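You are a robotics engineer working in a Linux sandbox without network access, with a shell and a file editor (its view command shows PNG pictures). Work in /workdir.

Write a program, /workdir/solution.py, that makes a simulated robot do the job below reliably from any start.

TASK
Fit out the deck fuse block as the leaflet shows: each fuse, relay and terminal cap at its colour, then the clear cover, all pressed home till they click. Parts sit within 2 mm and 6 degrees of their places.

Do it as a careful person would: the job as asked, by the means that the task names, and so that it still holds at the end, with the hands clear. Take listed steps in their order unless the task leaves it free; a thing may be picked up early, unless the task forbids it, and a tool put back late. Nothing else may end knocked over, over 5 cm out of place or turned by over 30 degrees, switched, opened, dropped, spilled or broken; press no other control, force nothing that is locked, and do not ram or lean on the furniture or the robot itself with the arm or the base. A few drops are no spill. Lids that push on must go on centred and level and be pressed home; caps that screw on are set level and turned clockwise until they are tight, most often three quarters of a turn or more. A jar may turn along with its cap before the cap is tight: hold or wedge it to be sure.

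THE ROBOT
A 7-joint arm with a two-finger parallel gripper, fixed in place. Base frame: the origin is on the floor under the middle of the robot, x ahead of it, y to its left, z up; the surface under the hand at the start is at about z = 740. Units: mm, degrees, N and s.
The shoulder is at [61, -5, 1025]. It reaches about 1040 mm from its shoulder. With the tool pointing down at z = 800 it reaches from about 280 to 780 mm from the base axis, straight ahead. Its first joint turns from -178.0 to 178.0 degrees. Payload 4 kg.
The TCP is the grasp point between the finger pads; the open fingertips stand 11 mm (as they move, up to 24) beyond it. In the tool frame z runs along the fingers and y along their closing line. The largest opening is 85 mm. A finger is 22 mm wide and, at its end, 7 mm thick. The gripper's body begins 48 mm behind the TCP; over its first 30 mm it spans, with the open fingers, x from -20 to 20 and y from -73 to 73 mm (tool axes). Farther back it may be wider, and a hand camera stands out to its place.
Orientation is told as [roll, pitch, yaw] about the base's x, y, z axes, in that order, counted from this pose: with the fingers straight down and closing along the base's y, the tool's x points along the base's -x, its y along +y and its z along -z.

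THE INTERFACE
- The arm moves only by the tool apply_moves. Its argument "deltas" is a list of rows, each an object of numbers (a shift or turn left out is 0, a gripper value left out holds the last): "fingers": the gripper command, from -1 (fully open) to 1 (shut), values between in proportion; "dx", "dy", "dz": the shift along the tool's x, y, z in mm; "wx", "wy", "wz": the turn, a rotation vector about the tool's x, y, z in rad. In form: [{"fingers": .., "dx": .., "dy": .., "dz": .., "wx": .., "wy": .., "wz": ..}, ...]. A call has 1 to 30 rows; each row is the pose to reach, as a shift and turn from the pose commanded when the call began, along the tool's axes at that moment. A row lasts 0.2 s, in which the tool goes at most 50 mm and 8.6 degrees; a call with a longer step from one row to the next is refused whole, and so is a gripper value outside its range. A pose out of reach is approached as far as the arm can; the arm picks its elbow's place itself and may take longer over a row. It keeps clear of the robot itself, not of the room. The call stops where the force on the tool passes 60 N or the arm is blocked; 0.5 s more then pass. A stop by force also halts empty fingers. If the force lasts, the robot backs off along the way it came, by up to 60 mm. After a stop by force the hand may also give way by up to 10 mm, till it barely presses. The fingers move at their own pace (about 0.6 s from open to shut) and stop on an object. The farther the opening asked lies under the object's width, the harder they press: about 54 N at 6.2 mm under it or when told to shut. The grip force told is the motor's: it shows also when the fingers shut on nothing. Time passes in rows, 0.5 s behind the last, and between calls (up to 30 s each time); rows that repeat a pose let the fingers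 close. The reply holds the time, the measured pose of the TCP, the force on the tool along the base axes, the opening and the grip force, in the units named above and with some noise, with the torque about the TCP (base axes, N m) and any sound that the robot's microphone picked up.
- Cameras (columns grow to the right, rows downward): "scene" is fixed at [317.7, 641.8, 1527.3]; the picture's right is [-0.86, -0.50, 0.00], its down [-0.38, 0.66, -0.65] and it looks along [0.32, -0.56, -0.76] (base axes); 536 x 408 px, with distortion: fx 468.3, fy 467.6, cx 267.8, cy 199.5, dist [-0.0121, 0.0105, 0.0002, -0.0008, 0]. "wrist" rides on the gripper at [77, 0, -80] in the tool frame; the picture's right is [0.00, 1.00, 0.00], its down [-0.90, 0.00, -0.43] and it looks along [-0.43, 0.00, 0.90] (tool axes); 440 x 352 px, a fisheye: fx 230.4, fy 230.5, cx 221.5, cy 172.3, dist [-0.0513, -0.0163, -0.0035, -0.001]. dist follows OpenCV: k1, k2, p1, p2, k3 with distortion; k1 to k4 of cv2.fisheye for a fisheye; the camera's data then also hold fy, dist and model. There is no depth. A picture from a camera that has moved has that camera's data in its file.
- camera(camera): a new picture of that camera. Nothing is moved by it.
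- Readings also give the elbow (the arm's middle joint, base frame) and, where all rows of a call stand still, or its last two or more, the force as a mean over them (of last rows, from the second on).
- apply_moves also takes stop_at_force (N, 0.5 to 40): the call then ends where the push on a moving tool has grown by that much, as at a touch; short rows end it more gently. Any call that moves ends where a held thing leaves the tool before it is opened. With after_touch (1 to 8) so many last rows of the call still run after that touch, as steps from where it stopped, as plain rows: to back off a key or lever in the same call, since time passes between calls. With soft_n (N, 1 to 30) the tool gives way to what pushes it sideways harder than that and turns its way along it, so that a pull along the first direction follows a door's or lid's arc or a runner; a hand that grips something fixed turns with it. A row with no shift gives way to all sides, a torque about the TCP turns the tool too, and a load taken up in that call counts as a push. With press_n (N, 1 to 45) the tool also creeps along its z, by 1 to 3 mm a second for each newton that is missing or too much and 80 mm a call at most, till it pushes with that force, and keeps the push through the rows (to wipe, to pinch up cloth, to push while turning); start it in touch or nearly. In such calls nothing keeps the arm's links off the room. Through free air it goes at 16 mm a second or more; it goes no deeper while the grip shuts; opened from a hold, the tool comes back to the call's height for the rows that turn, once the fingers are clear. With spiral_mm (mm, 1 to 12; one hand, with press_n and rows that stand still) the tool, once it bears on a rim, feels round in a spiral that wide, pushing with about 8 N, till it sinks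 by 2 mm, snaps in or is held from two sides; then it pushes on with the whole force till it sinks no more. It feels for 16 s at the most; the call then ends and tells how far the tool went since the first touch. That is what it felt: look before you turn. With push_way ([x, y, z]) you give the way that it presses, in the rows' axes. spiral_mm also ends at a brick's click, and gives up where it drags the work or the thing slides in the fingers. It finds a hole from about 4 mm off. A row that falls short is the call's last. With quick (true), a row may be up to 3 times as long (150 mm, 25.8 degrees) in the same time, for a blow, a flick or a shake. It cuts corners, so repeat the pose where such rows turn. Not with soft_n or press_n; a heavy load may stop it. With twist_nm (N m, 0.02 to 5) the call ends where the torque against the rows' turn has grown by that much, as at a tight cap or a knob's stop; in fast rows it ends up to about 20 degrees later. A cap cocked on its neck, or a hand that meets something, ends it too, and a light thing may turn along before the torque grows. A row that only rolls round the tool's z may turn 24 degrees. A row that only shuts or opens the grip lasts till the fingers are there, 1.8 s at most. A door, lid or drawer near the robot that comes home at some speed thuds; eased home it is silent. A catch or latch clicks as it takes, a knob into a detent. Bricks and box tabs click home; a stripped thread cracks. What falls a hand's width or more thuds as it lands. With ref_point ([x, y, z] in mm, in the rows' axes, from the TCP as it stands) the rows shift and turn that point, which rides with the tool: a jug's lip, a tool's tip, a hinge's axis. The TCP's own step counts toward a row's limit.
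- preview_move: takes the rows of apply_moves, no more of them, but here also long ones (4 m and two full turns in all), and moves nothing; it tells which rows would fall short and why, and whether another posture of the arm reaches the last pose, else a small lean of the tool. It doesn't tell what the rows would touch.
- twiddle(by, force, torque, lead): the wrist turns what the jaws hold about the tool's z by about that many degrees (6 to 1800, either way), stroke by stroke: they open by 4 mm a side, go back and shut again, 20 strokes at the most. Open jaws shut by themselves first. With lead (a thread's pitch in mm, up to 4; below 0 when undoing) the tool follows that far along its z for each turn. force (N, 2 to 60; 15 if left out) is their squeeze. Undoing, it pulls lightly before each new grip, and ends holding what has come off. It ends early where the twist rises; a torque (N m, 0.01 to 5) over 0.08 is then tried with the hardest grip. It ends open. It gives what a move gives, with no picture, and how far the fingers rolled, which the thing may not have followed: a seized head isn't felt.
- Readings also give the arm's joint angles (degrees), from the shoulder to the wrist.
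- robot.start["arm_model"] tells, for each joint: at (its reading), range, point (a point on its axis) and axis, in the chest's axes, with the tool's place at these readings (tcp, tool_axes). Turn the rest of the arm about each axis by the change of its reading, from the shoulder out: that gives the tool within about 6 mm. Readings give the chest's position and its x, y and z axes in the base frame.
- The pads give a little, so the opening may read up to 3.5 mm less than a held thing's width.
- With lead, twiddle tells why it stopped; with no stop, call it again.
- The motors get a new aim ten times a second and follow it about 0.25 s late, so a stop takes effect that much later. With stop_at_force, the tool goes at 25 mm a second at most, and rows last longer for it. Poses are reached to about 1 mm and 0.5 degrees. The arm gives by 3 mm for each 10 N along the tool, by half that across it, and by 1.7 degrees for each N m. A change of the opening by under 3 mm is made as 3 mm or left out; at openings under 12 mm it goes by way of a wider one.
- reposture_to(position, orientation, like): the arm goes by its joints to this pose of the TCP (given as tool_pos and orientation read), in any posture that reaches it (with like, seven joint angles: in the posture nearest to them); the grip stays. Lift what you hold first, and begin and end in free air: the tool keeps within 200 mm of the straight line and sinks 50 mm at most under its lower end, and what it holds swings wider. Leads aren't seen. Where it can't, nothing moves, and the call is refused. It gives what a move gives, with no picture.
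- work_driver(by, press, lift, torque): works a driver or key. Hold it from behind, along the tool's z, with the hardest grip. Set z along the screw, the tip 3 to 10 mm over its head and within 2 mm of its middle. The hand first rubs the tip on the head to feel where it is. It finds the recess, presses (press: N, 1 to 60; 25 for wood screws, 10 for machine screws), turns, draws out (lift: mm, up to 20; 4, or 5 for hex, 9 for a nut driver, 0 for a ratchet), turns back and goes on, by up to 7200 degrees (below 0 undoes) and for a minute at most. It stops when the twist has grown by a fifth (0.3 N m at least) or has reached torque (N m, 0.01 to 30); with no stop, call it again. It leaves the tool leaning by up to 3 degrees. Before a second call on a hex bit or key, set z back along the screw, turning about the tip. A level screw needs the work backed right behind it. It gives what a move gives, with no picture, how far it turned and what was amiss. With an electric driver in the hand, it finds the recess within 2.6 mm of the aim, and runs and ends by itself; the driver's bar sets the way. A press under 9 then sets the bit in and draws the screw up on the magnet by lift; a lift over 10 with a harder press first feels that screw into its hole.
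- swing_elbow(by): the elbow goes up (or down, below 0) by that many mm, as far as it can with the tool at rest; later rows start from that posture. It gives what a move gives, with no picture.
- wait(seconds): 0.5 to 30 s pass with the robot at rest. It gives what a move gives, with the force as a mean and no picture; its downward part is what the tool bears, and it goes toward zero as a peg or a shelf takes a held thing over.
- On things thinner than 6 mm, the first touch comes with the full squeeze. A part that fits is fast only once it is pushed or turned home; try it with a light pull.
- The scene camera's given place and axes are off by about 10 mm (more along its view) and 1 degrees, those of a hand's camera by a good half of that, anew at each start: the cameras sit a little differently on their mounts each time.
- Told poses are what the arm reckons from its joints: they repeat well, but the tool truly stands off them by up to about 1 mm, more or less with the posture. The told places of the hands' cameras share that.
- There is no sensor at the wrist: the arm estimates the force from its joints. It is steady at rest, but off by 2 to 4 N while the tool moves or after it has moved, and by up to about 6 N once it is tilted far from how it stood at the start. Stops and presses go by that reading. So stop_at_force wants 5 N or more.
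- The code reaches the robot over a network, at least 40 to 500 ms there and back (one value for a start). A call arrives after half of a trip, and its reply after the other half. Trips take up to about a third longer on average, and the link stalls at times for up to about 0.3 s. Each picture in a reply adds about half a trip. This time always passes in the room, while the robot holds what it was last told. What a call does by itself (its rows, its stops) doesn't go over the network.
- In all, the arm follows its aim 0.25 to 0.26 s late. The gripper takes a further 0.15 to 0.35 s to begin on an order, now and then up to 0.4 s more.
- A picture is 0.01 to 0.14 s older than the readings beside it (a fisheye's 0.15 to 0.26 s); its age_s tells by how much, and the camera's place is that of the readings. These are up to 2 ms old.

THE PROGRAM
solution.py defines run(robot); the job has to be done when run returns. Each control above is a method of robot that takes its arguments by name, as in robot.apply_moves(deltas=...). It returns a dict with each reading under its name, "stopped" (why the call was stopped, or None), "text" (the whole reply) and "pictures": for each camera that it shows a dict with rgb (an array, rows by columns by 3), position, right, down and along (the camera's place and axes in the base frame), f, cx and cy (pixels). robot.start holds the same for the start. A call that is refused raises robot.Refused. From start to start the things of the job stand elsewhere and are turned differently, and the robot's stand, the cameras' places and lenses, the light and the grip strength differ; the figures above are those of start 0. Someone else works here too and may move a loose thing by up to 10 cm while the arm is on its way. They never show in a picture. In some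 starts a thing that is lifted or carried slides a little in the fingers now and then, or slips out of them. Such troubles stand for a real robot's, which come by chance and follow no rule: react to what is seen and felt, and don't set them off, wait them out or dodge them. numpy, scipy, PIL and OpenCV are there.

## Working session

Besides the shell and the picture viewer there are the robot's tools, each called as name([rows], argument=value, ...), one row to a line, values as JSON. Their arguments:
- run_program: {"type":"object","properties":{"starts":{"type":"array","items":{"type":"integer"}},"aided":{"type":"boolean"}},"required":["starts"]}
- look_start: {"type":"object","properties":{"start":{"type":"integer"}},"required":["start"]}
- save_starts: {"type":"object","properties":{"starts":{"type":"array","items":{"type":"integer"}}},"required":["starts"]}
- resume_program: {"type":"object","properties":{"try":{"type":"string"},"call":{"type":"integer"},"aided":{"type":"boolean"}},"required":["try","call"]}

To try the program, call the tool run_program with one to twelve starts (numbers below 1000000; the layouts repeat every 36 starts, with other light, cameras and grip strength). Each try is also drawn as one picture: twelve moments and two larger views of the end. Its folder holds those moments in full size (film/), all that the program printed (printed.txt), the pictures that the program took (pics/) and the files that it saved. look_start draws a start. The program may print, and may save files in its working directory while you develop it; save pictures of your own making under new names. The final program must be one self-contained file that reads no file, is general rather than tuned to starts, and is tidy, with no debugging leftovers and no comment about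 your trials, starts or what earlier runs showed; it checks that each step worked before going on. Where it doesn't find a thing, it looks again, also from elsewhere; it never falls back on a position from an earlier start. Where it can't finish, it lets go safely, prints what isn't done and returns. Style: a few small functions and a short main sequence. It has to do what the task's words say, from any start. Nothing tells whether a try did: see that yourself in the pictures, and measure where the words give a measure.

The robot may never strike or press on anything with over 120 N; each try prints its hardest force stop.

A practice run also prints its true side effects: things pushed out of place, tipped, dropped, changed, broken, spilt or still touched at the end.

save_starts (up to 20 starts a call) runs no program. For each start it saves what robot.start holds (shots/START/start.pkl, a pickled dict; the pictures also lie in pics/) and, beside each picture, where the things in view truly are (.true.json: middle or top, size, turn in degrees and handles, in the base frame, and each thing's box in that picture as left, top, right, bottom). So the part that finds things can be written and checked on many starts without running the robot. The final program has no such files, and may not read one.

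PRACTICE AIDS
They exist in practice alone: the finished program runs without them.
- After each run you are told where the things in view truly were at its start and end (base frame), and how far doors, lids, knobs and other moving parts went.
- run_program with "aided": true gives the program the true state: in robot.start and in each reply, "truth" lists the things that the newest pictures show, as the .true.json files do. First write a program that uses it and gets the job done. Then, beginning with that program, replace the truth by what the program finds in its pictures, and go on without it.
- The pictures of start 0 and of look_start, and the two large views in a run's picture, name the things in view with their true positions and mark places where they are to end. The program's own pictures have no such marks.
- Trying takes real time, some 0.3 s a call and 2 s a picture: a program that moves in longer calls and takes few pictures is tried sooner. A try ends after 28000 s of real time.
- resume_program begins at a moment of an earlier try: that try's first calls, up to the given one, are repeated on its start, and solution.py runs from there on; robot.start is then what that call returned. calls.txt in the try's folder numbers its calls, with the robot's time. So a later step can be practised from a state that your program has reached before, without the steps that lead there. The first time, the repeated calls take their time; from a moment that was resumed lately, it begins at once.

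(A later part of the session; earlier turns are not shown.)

```bash
cd /workdir; cat p/a_geo.py p/b_model.py p/c_arm.py
```

```text
import itertools
from dataclasses import dataclass

import cv2
import numpy as np
from scipy import ndimage
from scipy.optimize import linear_sum_assignment
from scipy.spatial.distance import cdist
from scipy.spatial.transform import Rotation

# ---------------------------------------------------------------- poses and boxes

X, Y, Z = np.eye(3)
SIGNS = np.array(list(itertools.product((-1, 1), repeat=3)), float)
inv = np.linalg.inv


def length(v):
    return np.sqrt(dot(v, v))


def unit(v):
    return v / (length(v)[..., None] + 1e-12)


def dot(a, b):
    return np.einsum('...i,...i', a, b)


def frame(axes, origin):
    pose = np.zeros(np.broadcast_shapes(np.shape(axes)[:-2], np.shape(origin)[:-1]) + (4, 4))
    pose[..., :3, :3], pose[..., :3, 3], pose[..., 3, 3] = axes, origin, 1
    return pose


def shift(*xyz):
    return frame(np.eye(3), xyz if len(xyz) == 3 else xyz[0])


def turn(axis, degrees):
    return frame(Rotation.from_rotvec(np.radians(degrees)[..., None] * axis).as_matrix(), np.zeros(3))


def origin(pose):
    return pose[..., :3, 3]


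def apply(pose, points):
    return points @ np.swapaxes(pose[..., :3, :3], -1, -2) + pose[..., None, :3, 3]


def nudged(pose, step):
    """The pose shifted by step[:3] and turned about its own origin by the rotation vector step[3:]."""
    return frame(Rotation.from_rotvec(step[..., 3:]).as_matrix() @ pose[..., :3, :3], origin(pose) + step[..., :3])


def step_between(a, b):
    """The step that nudges pose a to pose b."""
    spin = Rotation.from_matrix(b[..., :3, :3] @ np.swapaxes(a[..., :3, :3], -1, -2)).as_rotvec()
    return np.concatenate([origin(b) - origin(a), spin], -1)


def apart(a, b):
    """Distance (mm) and angle (degrees) between poses."""
    step = step_between(a, b)
    return length(step[..., :3]), np.degrees(length(step[..., 3:]))


def lean(direction):
    """Degrees from straight up."""
    return np.degrees(np.arccos(np.clip(direction[..., 2], -1, 1)))


def bearing(direction):
    return np.degrees(np.arctan2(direction[..., 1], direction[..., 0]))


class Solid:
    """A union of boxes, each with a pose and half sizes."""

    def __init__(self, poses=(), halves=()):
        self.poses, self.halves = np.reshape(poses, (-1, 4, 4)), np.reshape(halves, (-1, 3))

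    def __add__(self, other):
        return Solid(np.concatenate([self.poses, other.poses]), np.concatenate([self.halves, other.halves]))

    def __getitem__(self, which):
        return Solid(self.poses[which], self.halves[which])

    def at(self, pose):
        return Solid(pose @ self.poses, self.halves)

    def grown(self, by):
        return Solid(self.poses, np.maximum(self.halves + by, 0))

    def corners(self):
        return apply(self.poses, SIGNS * self.halves[:, None]).reshape(-1, 3)

    def distances(self, points):
        """From each box (rows) to each point (columns)."""
        return length(np.maximum(np.abs(apply(inv(self.poses), points)) - self.halves[:, None], 0))

    def near(self, point, radius):
        return self[self.distances(point[None])[:, 0] < radius]

    def hides(self, eye, points):
        """Which of the points lie in or behind a box, seen from the eye."""
        back = inv(self.poses)
        start = apply(back, eye[None])
        way = apply(back, points.reshape(-1, 3)) - start + 1e-9
        a, b = (-self.halves[:, None] - start) / way, (self.halves[:, None] - start) / way
        enter, leave = np.minimum(a, b).max(2), np.maximum(a, b).min(2)
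        return ((enter < leave) & (enter < 1) & (leave > 0)).any(0).reshape(points.shape[:-1])

    def gaps(self, poses, other, most=15.0):
        """The room between each of these boxes and the other solid, for each pose; below 0 where they overlap."""
        mine = (np.reshape(poses, (-1, 1, 4, 4)) @ self.poses).reshape(-1, 4, 4)
        halves = np.tile(self.halves, (len(mine) // len(self.halves), 1))
        j, i = np.nonzero(cdist(origin(other.poses), origin(mine)) < length(other.halves)[:, None] + length(halves) + most)
        relative = inv(other.poses)[j] @ mine[i]
        own = np.swapaxes(relative[:, :3, :3], 1, 2)
        beside = np.abs(dot(own, origin(relative)[:, None])) - halves[i] - dot(np.abs(own), other.halves[j, None])
        close = beside.max(1) < most
        i, j, relative, own = i[close], j[close], relative[close], own[close]
        crossed = np.cross(own[:, :, None], np.eye(3)).reshape(-1, 9, 3)
        axes = unit(np.concatenate([own, np.broadcast_to(np.eye(3), own.shape), crossed], 1))
        spans = dot(np.abs(axes @ relative[:, :3, :3]), halves[i, None]) + dot(np.abs(axes), other.halves[j, None])
        room = np.where(length(axes) > 0.5, np.abs(dot(axes, origin(relative)[:, None])) - spans, -np.inf)
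        gaps = np.full(len(mine), float(most))
        np.minimum.at(gaps, i, room.max(1))
        return gaps.reshape(-1, len(self.halves))


def box(x, y, z):
    """A box from its ranges; a single number is a size about 0."""
    ranges = np.array([(-v / 2, v / 2) if np.isscalar(v) else sorted(v) for v in (x, y, z)])
    return Solid(shift(ranges.mean(1)), np.diff(ranges).T / 2)


def union(solids):
    return sum(solids, Solid())


def copies(solid, places):
    return union(solid.at(shift(x, y, 0)) for x, y in places)


def box_edges(solid, count):
    """Points along the boxes' edges; each with the edge's direction and the normals of its two faces."""
    rows = []
    for pose, half in zip(solid.poses, solid.halves):
        axes = pose[:3, :3].T
        for k, a, b in itertools.product(range(3), (-1, 1), (-1, 1)):
            i, j = (k + 1) % 3, (k + 2) % 3
            for t in (np.arange(count) + 0.5) / count * 1.8 - 0.9:
                point = origin(pose) + t * half[k] * axes[k] + a * half[i] * axes[i] + b * half[j] * axes[j]
                rows.append([point, axes[k], a * axes[i], b * axes[j]])
    return np.array(rows)


def ring_edges(x, y, z, radius, face, count=24):
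    rays = turn(Z, np.arange(count) * 360 / count)[:, :3, 0]
    return np.array([[np.array([x, y, z]) + radius * ray, np.cross(Z, ray), ray, face * Z] for ray in rays])


def moved(edges, pose):
    """Edges or face points (n, k, 3: a point, then directions) at one pose or at many."""
    out = (edges.reshape(-1, 3) @ np.swapaxes(pose[..., :3, :3], -1, -2)).reshape(pose.shape[:-2] + edges.shape)
    out[..., 0, :] += pose[..., None, :3, 3]
    return out
# ---------------------------------------------------------------- the hand and the kit

DOWN = turn(Y, 180)
OPEN = 85.0


def tip(opening):
    """How far the fingertips stand beyond the TCP."""
    return np.sqrt(57.5 ** 2 - (opening / 2 - 5.7) ** 2) - 33


def fingers(opening):
    """The pads, their backings, the links that carry them and the palm."""
    half, end = opening / 2, tip(opening)
    return union(box(wide, (side * half, side * (half + thick)), (end - top, end - bottom))
                 for wide, thick, top, bottom in ((22, 7.5, 37.5, 0), (16, 13.5, 40, 6), (28, 27, 58, 36))
                 for side in (-1, 1)) + box(40, 150, (-90, end - 58))


def pad_edges(opening):
    """The lines on the two pads that the hand's camera sees best."""
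    half, end, rows = opening / 2, tip(opening), []
    for y in (-Y, Y):
        for first, last in (((11, 1.55, -35), (11, 1.55, -8)), ((11, 6.8, -35), (11, 6.8, -18)),
                            ((-11, 0.15, -35), (-11, 0.15, -8)), ((-6, 0.7, 0.9), (6, 0.7, 0.9)),
                            ((11, 3, -37.8), (11, 6, -37.8))):
            points = (np.linspace(first, last, 6) + (0, half, end)) * (X + y + Z)
            rows += [[point, unit(points[-1] - points[0]), X, unit(X - y - Z)] for point in points]
    return np.array(rows)


def hand(opening):
    camera = box(28, 44, 28).at(shift(84, 0, -106) @ turn(Y, -25)) + box((0, 84), 92, (-178, -141))
    return (fingers(opening) + camera + box(78, 88, (-150, -75)) + box((-58, 75), 36, (-125, -86))
            + box(96, 96, (-360, -150)))


# The kit's frame lies in the middle of the block's white face, with y from the studs to the fuses.
BLOCK_HEIGHT, MAT = 773.0, -24.0
FUSE_SOCKETS = [(x, y) for x in (26, -26) for y in (100, 75, 50, 25, 0)]
RELAY_SOCKETS = [(46, -55), (0, -55), (-46, -55)]
STUDS = [(32, -106), (-32, -106)]
FUSE_HOLDERS = [(x, 191 + 36 * i) for x in (-115, -45) for i in range(5)]
RELAY_HOLDERS = [(45, 196 + 62 * i) for i in range(3)]
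PLATE = box(149.2, 259.5, (-18, 0))
SOCKETS = copies(box(33.8, 11.1, (0, 13.5)), FUSE_SOCKETS) + copies(box(33.9, 29.4, (0, 13.3)), RELAY_SOCKETS)
HOLDERS = (copies(box(37.6, 15.1, (MAT, -10.3)), FUSE_HOLDERS) + copies(box(34.3, 30, (MAT, -10.3)), RELAY_HOLDERS))
KIT = (box((-195, 135), 840, (MAT - 9, MAT)) + box(168, 280, (MAT, -18)) + PLATE + SOCKETS + HOLDERS
       + copies(box(6, 6, (0, 24)), STUDS) + copies(box(9.5, 5.7, (0, 6)), itertools.product((-40.5, 40.5), (-13, 113))))
TABLE = box(1400, 2000, (MAT - 60, MAT - 9))
LEAFLET = box((0, 200), 660, (0, 300)).at(shift(158, 0, MAT - 9) @ turn(Y, 15))
BASKET = box((-192, 102), (444, 680), (MAT - 9, MAT + 52))
LABELS = box_edges(copies(box(14, 21.8, (-0.01, 0)), [(x / 26 * 58, y) for x, y in FUSE_SOCKETS]), 3)
RIM = box_edges(KIT[0].grown(-0.4), 40)
KIT_EDGES = np.vstack([box_edges(PLATE, 24), box_edges(SOCKETS + HOLDERS, 4), LABELS[LABELS[:, 2:, 2].sum(1) > 0.5],
                       RIM[RIM[:, 2:, 2].sum(1) > 0.5] + [0.4 * Z, 0 * Z, 0 * Z, 0 * Z]]
                      + [ring_edges(x, y, 0, 17, 1) for x, y in STUDS])


MAT_BLUE, DARK, LIGHT, WOOD, BLUE, GREEN, YELLOW, ORANGE, RED = 2 ** np.arange(9)
METAL, ANY = DARK | LIGHT, 511
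COLOURS = {BLUE: 'blue', YELLOW: 'yellow', ORANGE: 'orange', GREEN: 'green', RED: 'red', LIGHT: 'grey', DARK: 'black'}
SCENERY = ([(box((-260, 160), 900, (MAT - 10, MAT - 9)), WOOD), (KIT[0], MAT_BLUE), (KIT[1], METAL | MAT_BLUE),
            (PLATE, METAL), (KIT[-4:], METAL), (copies(box(16, (-12, 112), 0.1), [(-58, 0), (58, 0)]), ANY),
            (copies(box(34, 34, (0, 4.5)) + box(8, 8, (0, 25)), STUDS), ANY), (BASKET, ANY),
            (box((160, 500), 900, (MAT - 10, MAT - 9)), WOOD | LIGHT), (box((-175, 90), (443, 444), (MAT, MAT + 50)), LIGHT),
            (copies(box(44, (180, 346), (MAT, MAT + 0.1)), [(-115, 0), (-45, 0)]), MAT_BLUE | DARK)]
           + [(SOCKETS[i], METAL) for i in range(13)] + [(HOLDERS[i], WOOD) for i in range(13)])


class Kind:
    """A sort of part. Its frame lies in the middle of the body, with z up when it is seated."""

    def __init__(self, name, body, edges, twins, rests, holders=(), pins=Solid(), lettering=Solid(), shell=Solid()):
        self.name, self.body, self.edges, self.twins = name, body, edges, np.array(twins)
        self.pins, self.lettering, self.solid = pins, lettering, body.grown(0.3) + pins + shell
        self.rests = np.array([shift(0, 0, MAT - self.solid.at(rest).corners()[:, 2].min()) @ rest for rest in rests])
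        self.holders = shift(np.reshape([(x, y, body.halves[0, 2] - 10.3) for x, y in holders], (-1, 3)))


def prism_edges(radius, bottom, top, count=24):
    sides = [[radius * turned[:3, 0] + z * Z, Z, *(turned @ turn(Z, np.array([-180, 180]) / count))[:, :3, 0]]
             for turned in turn(Z, np.arange(count) * 360 / count) for z in np.linspace(bottom, top, 5)[1:-1]]
    return np.vstack([sides, ring_edges(0, 0, bottom, radius, -1, 12), ring_edges(0, 0, top, radius, 1, 12)])


def cylinder(radius, bottom, top):
    return union(box(1.96 * radius, 0.8 * radius, (bottom, top)).at(turn(Z, angle)) for angle in (0, 45, 90, 135))


FACES_DOWN = np.vstack([turn(X, [0, 180, 90, -90]), turn(Y, [90, -90])])
FUSE = Kind('fuse', box(28.7, 8.5, 21.2), box_edges(box(28.7, 8.5, 21.2), 4), FACES_DOWN[:2], FACES_DOWN[2:4],
            FUSE_HOLDERS, copies(box(8, 0.8, (-23.3, -10.6)), [(-8.15, 0), (8.15, 0)]), box(16, 8, (10.6, 10.7)))
RELAY = Kind('relay', box(27.3, 27.3, 24.3), box_edges(box(27.3, 27.3, 24.3), 4),
             np.vstack([FACES_DOWN, FACES_DOWN @ turn(Z, 90)]), FACES_DOWN[1:], RELAY_HOLDERS,
             copies(box(6.3, 0.8, (-23.9, -12.2)), 7.4 * SIGNS[:4, 1:]), box(21, 21, (12.2, 12.3)))
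CAP = Kind('cap', cylinder(10.7, -12.2, 9.3) + cylinder(8.7, 9.3, 11.7), prism_edges(10.8, -12.3, 10), FACES_DOWN,
           FACES_DOWN[:3])
COVER = Kind('cover', box(10.8, 47.5, 19), box_edges(box(10.8, 47.5, 19), 5), FACES_DOWN[:2], FACES_DOWN[:1],
             shell=box(98, 139, (-52.3, -11)))

# For each kind, in the leaflet's order: its colours, its seats, and the spots where the block shows their colours.
STEPS = [(FUSE, np.repeat([BLUE, YELLOW, ORANGE, GREEN, RED], 2), [(x, y, 24.1) for x, y in FUSE_SOCKETS],
          [(x / 26 * 58, y, 0.5) for x, y in FUSE_SOCKETS]),
         (RELAY, [LIGHT, DARK, DARK], [(x, y, 25.8) for x, y in RELAY_SOCKETS], [(x, y, 14) for x, y in RELAY_SOCKETS]),
         (CAP, [DARK, RED], [(x, y, 18.5) for x, y in STUDS], [(x * 1.45, y, 0.5) for x, y in STUDS]),
         (COVER, [DARK], [(0, 50, 52.3)], [(0, 50, 0.5)])]
# ---------------------------------------------------------------- the arm

UPPER_ARM, FOREARM, WRIST = 420.8, 314.4, 309.5


class Trouble(Exception):
    """A step didn't work."""


def check(stop):
    if stop:
        raise Trouble(stop)


class Arm:
    """Moves the tool to poses in the kit's frame and keeps the newest readings."""

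    def __init__(self, robot):
        self.robot, self.opening, self.kit, self.clicks = robot, OPEN, np.eye(4), 0
        self.read(robot.start)
        self.command = self.reading
        points = np.array(robot.start['arm_model']['point'])
        self.shoulder = np.r_[points[0, :2], points[1, 2]] + robot.start['chest position']

    def read(self, reply):
        axes = Rotation.from_euler('xyz', reply['orientation'], degrees=True).as_matrix()
        self.reading = frame(axes, reply['tool_pos']) @ DOWN
        self.force, self.width = reply['ft_force'] @ self.kit[:3, :3], reply['grip_width']
        self.reply = reply
        self.clicks += 'snap' in str(reply.get('heard'))

    @property
    def pose(self):
        return inv(self.kit) @ self.reading

    @property
    def aim(self):
        return inv(self.kit) @ self.command

    def outward(self, point):
        return unit((point - apply(inv(self.kit), self.shoulder[None])[0]) * (1, 1, 0))

    def joints(self, poses):
        """Joint angles (degrees; without the third, which stays 0) with the elbow up."""
        poses = self.kit @ poses
        wrist = origin(poses) - WRIST * poses[..., :3, 2] - self.shoulder
        far = length(wrist)
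        swing = np.arctan2(wrist[..., 1], wrist[..., 0])
        elbow = np.arccos(np.clip((far ** 2 - UPPER_ARM ** 2 - FOREARM ** 2) / (2 * UPPER_ARM * FOREARM), -1, 1))
        lift = np.arccos(wrist[..., 2] / far) - np.arctan2(FOREARM * np.sin(elbow), UPPER_ARM + FOREARM * np.cos(elbow))
        rest = turn(Y, -np.degrees(lift + elbow)) @ turn(Z, -np.degrees(swing)) @ poses
        return np.degrees(np.stack([swing, lift, elbow, np.arctan2(rest[..., 1, 2], rest[..., 0, 2]),
                                    np.arccos(rest[..., 2, 2]), np.arctan2(-rest[..., 2, 1], rest[..., 2, 0])], -1))

    def poses(self, joints):
        swing, lift, elbow, roll, bend, spin = joints.T
        upper = inv(self.kit) @ shift(self.shoulder) @ turn(Z, swing) @ turn(Y, lift) @ shift(0, 0, UPPER_ARM)
        return (upper @ turn(Y, elbow) @ shift(0, 0, FOREARM) @ turn(Z, roll) @ turn(Y, bend) @ turn(Z, spin + 180)
                @ shift(0, 0, WRIST))

    def strain(self, poses):
        """0 for an easy posture, growing toward the joints' limits, endless beyond them."""
        _, _, elbow, roll, bend, spin = np.moveaxis(self.joints(poses), -1, 0)
        shares = np.stack([(45 - elbow) / 30, (elbow - 120) / 20, (35 - bend) / 22, (bend - 97) / 15,
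                           (np.abs(spin) - 125) / 38, (np.abs(roll) - 90) / 40])
        return np.where(shares.max(0) > 1, np.inf, (np.maximum(shares, 0) ** 2).sum(0))

    def send(self, poses, **options):
        """One row for each pose. Returns why the call was cut short, or None."""
        for first in range(0, len(poses), 30):
            chunk = self.kit @ np.array(poses[first:first + 30])
            rows = [dict(zip(('dx', 'dy', 'dz', 'wx', 'wy', 'wz'), step.tolist()), fingers=1 - 2 * self.opening / OPEN)
                    for step in step_between(np.eye(4), inv(self.command) @ chunk)]
            self.read(self.robot.apply_moves(deltas=rows, **options))
            stop = self.reply['stopped'] or ('out of reach' if 'out of reach' in self.reply['text'] else None)
            self.command = self.reading if stop else chunk[-1]
            if stop:
                return stop

    def follow(self, path, pace=45.0, **options):
        """Along a dense path from the present aim, by at most pace mm a row, ending at rest."""
        path = np.concatenate([self.aim[None], path])
        distances, angles = apart(path[:-1], path[1:])
        rows = np.r_[0, np.cumsum(np.maximum(distances / pace, angles / 8) + 1e-9)]
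        marks = np.interp(np.linspace(0, rows[-1], int(rows[-1]) + 2)[1:-1], rows, np.arange(len(path)))
        between = [nudged(path[int(m)], m % 1 * step_between(path[int(m)], path[int(m) + 1])) for m in marks]
        return self.send(between + [path[-1]] * 3, **options)

    def line(self, goal, pace=45.0, **options):
        return self.follow(goal[None], pace, **options)

    def reach(self, goal, pace=45.0, **options):
        """Moves by as much as the measured pose is off the goal."""
        return self.line(nudged(self.aim, step_between(self.pose, goal)), pace, **options)

    def settle(self, goal):
        for _ in range(2):
            distance, angle = apart(self.pose, goal)
            if distance > 0.6 or angle > 0.6:
                check(self.reach(goal))

    def grip(self, opening):
        self.opening = float(opening)
        return self.send([self.aim] * 2)

    def swing(self, start, goal):
        """A dense path on which the joints turn evenly and the tool doesn't sag."""
        share = np.linspace(0, 1, 25)
        path = self.poses(self.joints(start) * (1 - share[:, None]) + self.joints(goal) * share[:, None])
        path[:, 2, 3] = np.maximum(path[:, 2, 3], start[2, 3] * (1 - share) + goal[2, 3] * share)
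        path[0], path[-1] = start, goal
        return path

    def reposture(self, goal):
        swing, lift, elbow, roll, bend, spin = self.joints(goal).tolist()
        goal = self.kit @ goal
        angles = Rotation.from_matrix((goal @ DOWN)[:3, :3]).as_euler('xyz', degrees=True)
        self.read(self.robot.reposture_to(position=origin(goal).tolist(), orientation=angles.tolist(),
                                          like=[swing, lift, 0, elbow, -roll, bend, -spin]))
        self.command = self.reading if self.reply['stopped'] else goal
```

```bash
cd /workdir; cat p/d_view.py p/e_find.py
```

```text
# ---------------------------------------------------------------- pictures

# Tints are logs of red and of blue over green, less the mat's.
TINTS = {MAT_BLUE: [(0, 0), (0.06, -0.04)], LIGHT: [(0.21, -0.17), (0.27, -0.25)], WOOD: [(0.44, -0.46), (0.53, -0.62)],
         BLUE: [(-0.35, 0.3), (0, 0.26)], GREEN: [(-0.7, -0.75), (-0.25, -0.55)], YELLOW: [(0.35, -1), (0.4, -1.6)],
         ORANGE: [(0.8, -0.7), (0.82, -1), (0.95, -1.5)], RED: [(0.85, -0.15), (1.2, -0.4), (1.5, -0.3)]}


def told_pose(picture):
    axes = np.transpose([picture['right'], picture['down'], picture['along']])
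    return frame(Rotation.from_matrix(axes).as_matrix(), picture['position'])


class Camera:
    """The hand's fisheye; its mount is its pose in the tool frame, as told and as found."""

    def __init__(self, picture, tool):
        self.told_mount = self.mount = inv(tool) @ told_pose(picture)
        self.focus = np.array([picture['f'], picture['fy']])
        self.middle = np.array([picture['cx'], picture['cy']])
        self.bending = np.r_[picture['dist'][3::-1], 1]
        height, width = picture['rgb'].shape[:2]
        spread = (np.stack(np.meshgrid(np.arange(width), np.arange(height)), -1) - self.middle) / self.focus
        table = np.linspace(0, 1.2, 200)
        angle = np.interp(length(spread), table * np.polyval(self.bending, table ** 2), table)[..., None]
        self.rays = np.concatenate([unit(spread) * np.sin(angle), np.cos(angle)], -1)
        self.field = np.pad(length(spread)[3:-3, 3:-3] < 0.92, 3)

    def project(self, points):
        aside = np.hypot(points[..., 0], points[..., 1]) + 1e-9
        angle = np.minimum(np.arctan2(aside, points[..., 2]), 1.4)
        scale = angle * np.polyval(self.bending, angle ** 2) / aside
        return points[..., :2] * scale[..., None] * self.focus + self.middle


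def sample(image, pixels, smooth=cv2.INTER_LINEAR):
    flat = pixels.reshape(-1, 2).astype(np.float32)
    padded = np.pad(flat, ((0, 1024 - len(flat) % 1024), (0, 0))).reshape(-1, 1024, 2)
    values = cv2.remap(image, padded, None, smooth).reshape((-1,) + image.shape[2:])
    return values[:len(flat)].reshape(pixels.shape[:-1] + image.shape[2:])


class View:
    """One picture. All is in the kit's frame, whose pose in the base frame each picture finds for itself."""

    def __init__(self, camera, picture, kit, opening):
        self.camera, self.opening = camera, opening
        self.reading = told_pose(picture) @ inv(camera.told_mount)
        self.rgb = picture['rgb'].astype(np.float32)
        self.field = camera.field.astype(np.float32)
        self.place(kit)

    def place(self, kit):
        self.kit, self.tool = kit, inv(kit) @ self.reading
        self.pose = self.tool @ self.camera.mount
        self.eye = origin(self.pose)
        self.fingers = fingers(self.opening).at(self.tool)

    def project(self, points):
        return self.camera.project((points - self.eye) @ self.pose[:3, :3])

    def sees(self, points, solid):
        seen = sample(self.field, self.project(points)) > 0.99
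        seen[seen] = ~(solid + self.fingers.grown(1.5)).hides(self.eye, points[seen])
        return seen

    def tell_hues(self):
        """Gives each pixel its hue, judged against the mat's colour."""
        logs = np.log(cv2.GaussianBlur(self.rgb, None, 0.6) + 8)
        colour = np.dstack([(logs - logs[..., 1:2])[..., ::2], logs.mean(2)])
        spots = lattice(8, 19, 50, 0) + (-30, 0, MAT + 0.5)
        found = sample(colour, self.project(spots[self.sees(spots, KIT)]))
        bluish = found[found[:, 1] - found[:, 0] > 0.2]
        if len(bluish) > 30:
            self.camera.mat = np.median(bluish, 0)
        colour -= self.camera.mat
        misses = np.array([np.min([length(colour[..., :2] - tint) for tint in tints], 0) for tints in TINTS.values()])
        hues = np.array(list(TINTS), np.int16)[np.argmin(misses, 0)]
        mat, wood, grey = hues == MAT_BLUE, hues == WOOD, hues == LIGHT
        ground = np.float32((mat | wood) & self.camera.field & (colour[..., 2] > -0.9))
        sums = cv2.blur(np.dstack([ground * colour[..., 2], ground]), (71, 71))
        shade = colour[..., 2] - sums[..., 0] / (sums[..., 1] + 0.01) - 2.5 * (colour[..., 0] - colour[..., 1]) * mat
        hues[grey & (shade < -0.2) | mat & (shade < -1.05)] = DARK
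        hues[(mat | wood) & (shade < -0.7)] |= DARK
        hues[wood & (misses[list(TINTS).index(ORANGE)] < 0.25)] |= ORANGE
        hues[grey & ndimage.maximum_filter(mat, 5) & ndimage.maximum_filter(wood, 5)] |= MAT_BLUE | WOOD
        self.hues = hues

    def cast(self, solid):
        """A window of the picture that holds the solid, and there the distance to it; endless beside it."""
        pixels = self.project(apply(solid.poses, lattice(1, 1, 1, 1) * solid.halves[:, None])).reshape(-1, 2)
        margin = 2 + 0.1 * np.ptp(pixels, axis=0)
        (left, top), (right, bottom) = np.maximum([pixels.min(0) - margin, pixels.max(0) + margin], 0).astype(int)
        window = np.s_[top:bottom, left:right]
        rays = self.camera.rays[window]
        depth = np.full(rays.shape[:2], np.inf)
        for pose, half in zip(inv(solid.poses) @ self.pose, solid.halves):
            way = np.tensordot(pose[:3, :3], rays, (1, 2)) + 1e-9
            middle, spread = -origin(pose)[:, None, None] / way, half[:, None, None] / np.abs(way)
            enter, leave = (middle - spread).max(0), (middle + spread).min(0)
            depth = np.where((0 < enter) & (enter < leave), np.minimum(enter, depth), depth)
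        return window, depth

    def normals(self, edges):
        """For edge points: the pixel, the outward normal there, and how far a shift moves it along that (px/mm)."""
        points, outward = edges[..., 0, :], edges[..., 2, :] + edges[..., 3, :]
        across = unit(np.cross(edges[..., 1, :], points - self.eye))
        across *= np.sign(dot(across, outward))[..., None]
        pixels = self.project(points)
        along = unit(self.project(points + 0.1 * edges[..., 1, :]) - pixels)
        normal = along[..., ::-1] * (-1, 1)
        gain = dot(self.project(points + 0.1 * across) - pixels, normal)[..., None] * 10
        return pixels, normal * np.sign(gain), across * np.abs(gain)

    def facing(self, edges):
        """How squarely the more and the less turned-up face of each edge looks at the camera."""
        cosines = dot(edges[..., 2:, :], unit(self.eye - edges[..., :1, :]))
        return cosines.max(-1), cosines.min(-1)

    def showing(self, edges, solid):
        """The edge points that should show as sharp lines."""
        more, less = self.facing(edges)
        edges = edges[(more > 0.12) & ((less < -0.02) | (less > 0.25))]
        return edges[self.sees(edges[:, 0] + 0.5 * (edges[:, 2] + edges[:, 3]), solid)]

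    def contrast(self, edges, shifts):
        """How much the picture changes across the edges, at each shift of them."""
        across = 1.5 * self.normals(edges)[1]
        pixels = self.project(edges[:, 0] + shifts[:, None])
        return np.minimum(length(sample(self.rgb, pixels + across) - sample(self.rgb, pixels - across)), 70).sum(1)

    def match(self, edges, reach):
        """The picture's edges within reach px of the model's: px/mm for shifts, offsets (px) and weights."""
        pixels, normal, gain = self.normals(edges)
        offsets = np.arange(-reach - 0.75, reach + 0.8, 0.25)
        profile = sample(self.rgb, pixels[:, None] + normal[:, None] * offsets[:, None], cv2.INTER_CUBIC)
        slope, offsets = length(profile[:, 4:] - profile[:, :-4]), offsets[3:-3]
        before, here, after = slope[:, :-2], slope[:, 1:-1], slope[:, 2:]
        peaks = here * ((here >= before) & (here >= after))
        best = np.arange(len(edges)), np.argmax(peaks * np.exp(-0.85 * (offsets / reach) ** 2), 1)
        fine = 0.125 * (after[best] - before[best]) / np.maximum(2 * here[best] - before[best] - after[best], 1e-3)
        return gain, offsets[best[1]] + np.clip(fine, -0.13, 0.13), np.clip((peaks[best] - 4) / 20, 0, 1)


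def lattice(spacing, *counts):
    return spacing * np.array(list(itertools.product(*(range(-count, count + 1) for count in counts))), float)


STEP_UNITS = np.array([1, 1, 1, 0.01, 0.01, 0.01])


def levers(edges, gain, centre):
    """How a step about the centre (turns in hundredths of a radian) moves edges in the picture."""
    return np.concatenate([gain, np.cross(edges[..., 0, :] - centre, gain) / 100], -1)


def robust_step(rows, offsets, weights, reach, damping):
    step = np.zeros(rows.shape[1])
    for scale in (4, 1, 0.5, 0.25, 0.25):
        weighted = rows.T * weights / (1 + ((offsets - rows @ step) / (scale * reach)) ** 2)
        step = np.linalg.solve(weighted @ rows + damping, weighted @ offsets)
    return step * np.resize(STEP_UNITS, len(step))


def agreement(offsets, weights, least):
    return np.sum((weights > 0.2) & (np.abs(offsets) < 1)) / max(len(offsets), least)


LEVEL = np.array([1, 1, 1, 1e9, 1e9, 1])


def calibrate(views):
    """Fits the camera's mount to the finger pads, and it and one pose of the kit to the kit's edges."""
    camera, shifts = views[0].camera, lattice(1.5, 10, 10, 10)
    votes = sum(view.contrast(moved(pad_edges(view.opening), view.tool), shifts @ view.tool[:3, :3].T) for view in views)
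    camera.mount = shift(-shifts[np.argmax(votes)]) @ camera.mount
    register(views[0], Solid(), rough=True)
    kit = views[0].kit
    for reach in (6, 5, 4, 3, 2, 1.5, 1.25):
        rows, found = [], []
        for view in views:
            view.place(kit)
            pads = moved(pad_edges(view.opening), view.tool)
            for edges, weight, of_kit in ((pads, 1, 0), (view.showing(KIT_EDGES, KIT), 0.05, 1)):
                gain, offsets, weights = view.match(edges, reach if of_kit else min(reach, 3))
                own = -levers(edges, gain, view.eye) @ np.kron(np.eye(2), view.pose[:3, :3])
                rows.append(np.c_[levers(edges, gain, 0) * of_kit, own])
                found.append(np.c_[offsets, weights * weight])
        step = robust_step(np.vstack(rows), *np.vstack(found).T, reach, np.diag(np.r_[0.05 * LEVEL, [0.05] * 3, [2] * 3]))
        kit = kit @ nudged(np.eye(4), step[:6])
        camera.mount = camera.mount @ nudged(np.eye(4), step[6:])
    return kit


def register(view, loose, rough=False):
    """Fits the view's own pose of the kit; returns the share of the kit's edges that agree."""
    view.place(view.kit)
    if rough:
        shifts = lattice(1.5, 10, 10, 0)
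        view.place(view.kit @ shift(shifts[np.argmax(view.contrast(view.showing(KIT_EDGES, KIT + loose), shifts))]))
    for reach in (5, 4, 3) * rough + (3, 2, 1.5, 1.25):
        edges = view.showing(KIT_EDGES, KIT + loose)
        gain, offsets, weights = view.match(edges, reach)
        below = view.eye * (1, 1, 0)
        step = robust_step(levers(edges, gain, below), offsets, weights, reach, np.diag(20 * LEVEL))
        view.place(view.kit @ nudged(shift(below), step) @ shift(-below))
    return agreement(offsets, weights, 40)


def spot_block(view, height):
    """The block's rough pose from its pattern of white and black, or None."""
    plane = np.r_[view.eye[:2], height] + lattice(4, 130, 130, 0).reshape(261, 261, 3)
    picture = np.where(view.sees(plane, Solid()), sample(view.rgb.min(2), view.project(plane)), view.rgb.mean())
    best = 0.45, None
    for yaw in range(-180, 180, 4):
        points = apply(turn(Z, -yaw), lattice(4, 40, 40, 0))
        dark = (SOCKETS + copies(box(28, 28, 1), STUDS)).grown(2).distances(points).min(0) == 0
        pattern = 0.45 + 0.55 * (PLATE.distances(points)[0] == 0) - 0.9 * dark
        scores = cv2.matchTemplate(picture, pattern.reshape(81, 81).astype(np.float32), cv2.TM_CCOEFF_NORMED)
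        _, score, _, (column, row) = cv2.minMaxLoc(scores)
        if score > best[0]:
            best = score, shift(plane[row + 40, column + 40]) @ turn(Z, yaw)
    return best[1]
# ---------------------------------------------------------------- finding the parts

# How much a fit is damped in each shift and turn.
FREE, FLAT = np.diag([1, 1, 1, 0.02, 0.02, 0.02]), np.diag([1, 1, 1e9, 1e9, 1e9, 0.02])


class Part:
    """A part with the hues it may show, and its pose in the kit's frame while that is known."""

    def __init__(self, kind, colour, seats=()):
        self.kind, self.colour, self.seats = kind, colour, seats
        self.name = 'clear cover' if kind is COVER else f'{COLOURS[colour]} {kind.name}'
        self.hues = METAL if colour == LIGHT else colour
        self.pose, self.seated = None, False

    def looks(self, pose):
        pale = self.hues | METAL | (MAT_BLUE if self.colour == BLUE else WOOD)
        pieces = (self.kind.lettering, pale), (self.kind.body, self.hues), (self.kind.pins, METAL)
        return [(solid.at(pose), hues) for solid, hues in pieces if len(solid.poses)]


def list_parts(views):
    """The parts in the leaflet's order, each with the seats that are marked with its colour."""
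    parts, pale = [], {BLUE: MAT_BLUE, ORANGE: WOOD}
    for view in views:
        view.tell_hues()
    for kind, colours, seats, marks in STEPS:
        patches = np.array(marks)[:, None] + lattice(2, 2, 4, 0)
        seen = np.hstack([sample(view.hues, view.project(patches), cv2.INTER_NEAREST) * view.sees(patches, KIT) for view in views])
        votes = np.transpose([np.sum(seen & (colour | pale.get(colour, 0)) > 0, 1) for colour in colours])
        marked = np.array(colours)[linear_sum_assignment(votes, maximize=True)[1]]
        parts += [Part(kind, colour, shift(np.array(seats)[marked == colour])) for colour in colours]
    return parts


class Backdrop:
    """What a view should show: for each pixel the distance and the hues that may be there."""

    def __init__(self, view, things, under=None):
        self.view = view
        self.depth = under.depth.copy() if under else np.where(view.camera.field, 600, 0).astype(np.float32)
        self.hues = under.hues.copy() if under else np.full(view.hues.shape, ANY, np.int16)
        for solid, hues in things:
            window, depth = view.cast(solid)
            self.hues[window][depth < self.depth[window]] = hues
            self.depth[window] = np.minimum(depth, self.depth[window])

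    def evidence(self, hues, window=np.s_[:]):
        """How much each pixel speaks for a thing of these hues in front of the backdrop."""
        seen = self.view.hues[window]
        fits, expected = seen & hues > 0, seen & self.hues[window] > 0
        return np.float32([[-0.2, -1], [1, 0]])[fits.astype(int), expected.astype(int)]

    def clear(self, points, pixels):
        return length(points - self.view.eye) < sample(self.depth, pixels, cv2.INTER_NEAREST) + 3

    def showing(self, edges):
        edges = self.view.showing(edges, Solid())
        return edges[self.clear(edges[:, 0], self.view.project(edges[:, 0]))]

    def support(self, things):
        """The evidence at each pixel that the things would cover."""
        front = Backdrop(self.view, things, self)
        covered = np.nonzero(front.depth < self.depth)
        return self.evidence(front.hues[covered], covered)


def likely_spots(backs, part, spots, count):
    """The points of the grid where the views agree best that the part's colour is."""
    votes = 0
    for back in backs:
        pixels = back.view.project(spots)
        votes += sample(back.evidence(part.colour), pixels) * back.clear(spots, pixels)
    votes = ndimage.gaussian_filter(votes, 1, mode='constant')
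    peaks = votes * (votes == ndimage.maximum_filter(votes, 7))
    return spots.reshape(-1, 3)[np.argsort(-peaks, None)[:count]]


def climb(backs, part, poses, blurs, damping=FREE):
    """Moves the poses till the part's outline holds as much evidence as it can."""
    for blur in blurs:
        pulls = [cv2.GaussianBlur(back.evidence(part.hues), None, blur) * 2 * blur for back in backs]
        for _ in range(4):
            edges, stiffness, push = moved(part.kind.edges, poses), damping, 0
            for back, pull in zip(backs, pulls):
                more, less = back.view.facing(edges)
                pixels, _, gain = back.view.normals(edges)
                outline = (more > 0) & (less < 0) & back.clear(edges[..., 0, :], pixels)
                rows = levers(edges, gain, origin(poses)[:, None]) * outline[..., None]
                stiffness = stiffness + np.swapaxes(rows, 1, 2) @ rows
                push = push + np.swapaxes(rows, 1, 2) @ sample(pull, pixels)[..., None]
            poses = nudged(poses, np.linalg.solve(stiffness, push)[..., 0] * STEP_UNITS)
    return poses


def edge_matches(backs, part, pose, reach):
    rows, found = [], []
    for back in backs:
        edges = back.showing(moved(part.kind.edges, pose))
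        gain, offsets, weights = back.view.match(edges, reach)
        rows.append(levers(edges, gain, origin(pose)))
        found.append(np.c_[offsets, weights])
    return np.vstack(rows), *np.vstack(found).T


def polish(backs, part, pose, damping=FREE):
    """Fits the part's edges to the pictures' edges."""
    for reach in (2.5, 2, 1.5, 1.25):
        pose = nudged(pose, robust_step(*edge_matches(backs, part, pose, reach), reach, damping))
    return pose


def print_contrast(back, pose):
    """How much a relay's top shows two lines of print along its y, with a gap between them."""
    strokes = [back.showing(moved(np.array([[(x, y, 12.2), X, Z, -Z] for y in range(-8, 9, 2)]), pose)) for x in (-5, 0, 5)]
    return np.dot([0.5, -1, 0.5], [back.view.contrast(edges, np.zeros((1, 3)))[0] for edges in strokes])


def merit(backs, part, pose):
    """How well a pose agrees with the pictures' hues, edges and print, and how little it reaches into the kit."""
    score = sum(back.support(part.looks(pose)).sum() for back in backs)
    _, offsets, weights = edge_matches(backs, part, pose, 1.5)
    score += 6 * np.sum(np.minimum(2 * weights, 1) * np.exp(-(offsets / 0.7) ** 2) - 0.4)
    if part.kind is RELAY:
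        score += 0.3 * sum(print_contrast(back, pose) for back in backs)
    sunk = -min(part.kind.body.gaps(pose, KIT).min(), part.kind.solid.gaps(pose, KIT[0] + TABLE).min())
    return score / len(backs) + 30 * (part.kind in (CAP, COVER)) * pose[2, 2] - 15 * max(sunk - 1.5, 0)


def settled(part, pose):
    """The nearest pose in which the part rests flat on the mat or the table."""
    rest = max(part.kind.rests, key=lambda rest: dot(rest[2, :3], pose[2, :3]))
    spin = pose[:3, :3] @ rest[:3, :3].T
    yaw = np.degrees(np.arctan2(spin[1, 0] - spin[0, 1], spin[0, 0] + spin[1, 1]))
    beside = KIT[0].distances(origin(pose)[None] * (1, 1, 0) + MAT * Z)[0, 0] > 0
    return shift(*origin(pose)[:2], -9 * beside) @ turn(Z, yaw) @ rest


def resting(part, pose):
    return np.allclose(settled(part, pose), pose, atol=0.05)


def watching(backs, point, count=8):
    """The backdrops of the nearest views that have the point in sight."""
    around = point + lattice(12, 1, 1, 0) + 5 * Z
    seeing = [back for back in backs if back.clear(around, back.view.project(around)).sum() > 3]
    return sorted(seeing, key=lambda back: length(back.view.eye - point))[:count]


def fit(backs, part, spot):
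    """The part's best pose about the spot, and its merit."""
    backs = watching(backs, spot)
    if len(backs) < 2:
        return -np.inf, None
    poses = climb(backs, part, frame(Rotation.random(24, 1).as_matrix(), spot), (4, 3, 2))
    poses = sorted(poses, key=lambda pose: -sum(back.support(part.looks(pose)).sum() for back in backs))[:2]
    poses = np.vstack([pose @ part.kind.twins for pose in climb(backs, part, np.array(poses), (1.5, 1))])
    held = [polish(backs, part, pose) for pose in part.kind.holders if length(origin(pose) - spot) < 20]
    flat = [polish(backs, part, settled(part, pose), FLAT) for pose in poses]
    free = [polish(backs, part, pose) for pose in poses]
    return max(((merit(backs, part, pose) + bonus, pose) for poses, bonus in ((held, 20), (flat, 20), (free, 0))
                for pose in poses), key=lambda pair: pair[0])


def with_parts(backs, parts):
    things = [piece for part in parts if part.pose is not None for piece in part.looks(part.pose)]
    return [Backdrop(back.view, things, back) for back in backs]


def doubt(backs, part, pose):
    """The greatest share of the part's pixels that one of the views speaks against."""
    supports = [back.support(part.looks(pose)) for back in backs]
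    return max(np.sum(support < -0.5) / (len(support) + 200) for support in supports)


def refit(back, part):
    """The part's pose, shifted and turned on the level if one view from above speaks clearly for that."""
    if lean(unit(back.view.eye - origin(part.pose))) > 55:
        return part.pose
    poses = [polish([back], part, pose, FLAT) for pose in (part.pose, *climb([back], part, part.pose[None], (3, 2, 1), FLAT))]
    return max([part.pose] + poses, key=lambda pose: merit([back], part, pose) - 25 * apart(pose, part.pose)[0])


def slide(back, part, hold):
    """How the held part is shifted from its place in the grip, as far as one view can tell: across the line of sight."""
    pose = back.view.tool @ inv(hold)
    across = unit(np.cross(back.view.tool[:3, 1], origin(pose) - back.view.eye))
    shifts = np.arange(-8, 8.1, 0.5)
    return across * shifts[np.argmax([merit([back], part, shift(by * across) @ pose) - 3 * by ** 2 for by in shifts])]


SPOTS = (lattice(5, 46, 88, 8) + (-30, 0, 10)).reshape(93, 177, 17, 3)


def locate(backs, parts):
    """Checks the loose parts' poses against the views, and looks for those that aren't known."""
    for part in parts:
        near = watching(backs, origin(part.pose)) if part.pose is not None and not part.seated else []
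        near = with_parts(near, [other for other in parts if other is not part])
        if near and doubt(near, part, part.pose) > 0.3:
            part.pose = None
        elif len(near) > 2 and length(near[2].view.eye - origin(part.pose)) < 230:
            again = [part.pose] + [polish(near, part, pose) for pose in climb(near, part, part.pose[None], (2, 1))]
            part.pose = max(again + [polish(near, part, settled(part, again[1]), FLAT)],
                            key=lambda pose: merit(near, part, pose) + 20 * resting(part, pose))
    backs = with_parts(backs, parts)
    for part in sorted((part for part in parts if part.pose is None), key=lambda part: -np.prod(part.kind.solid.halves[0])):
        fits = [fit(backs, part, spot) for spot in likely_spots(backs, part, SPOTS, 3 if part.colour & (DARK | RED) else 1)]
        score, pose = max(fits, key=lambda pair: pair[0])
        if score > 100 and doubt(watching(backs, origin(pose)), part, pose) < 0.4:
            part.pose = pose
            backs = with_parts(backs, [part])
```

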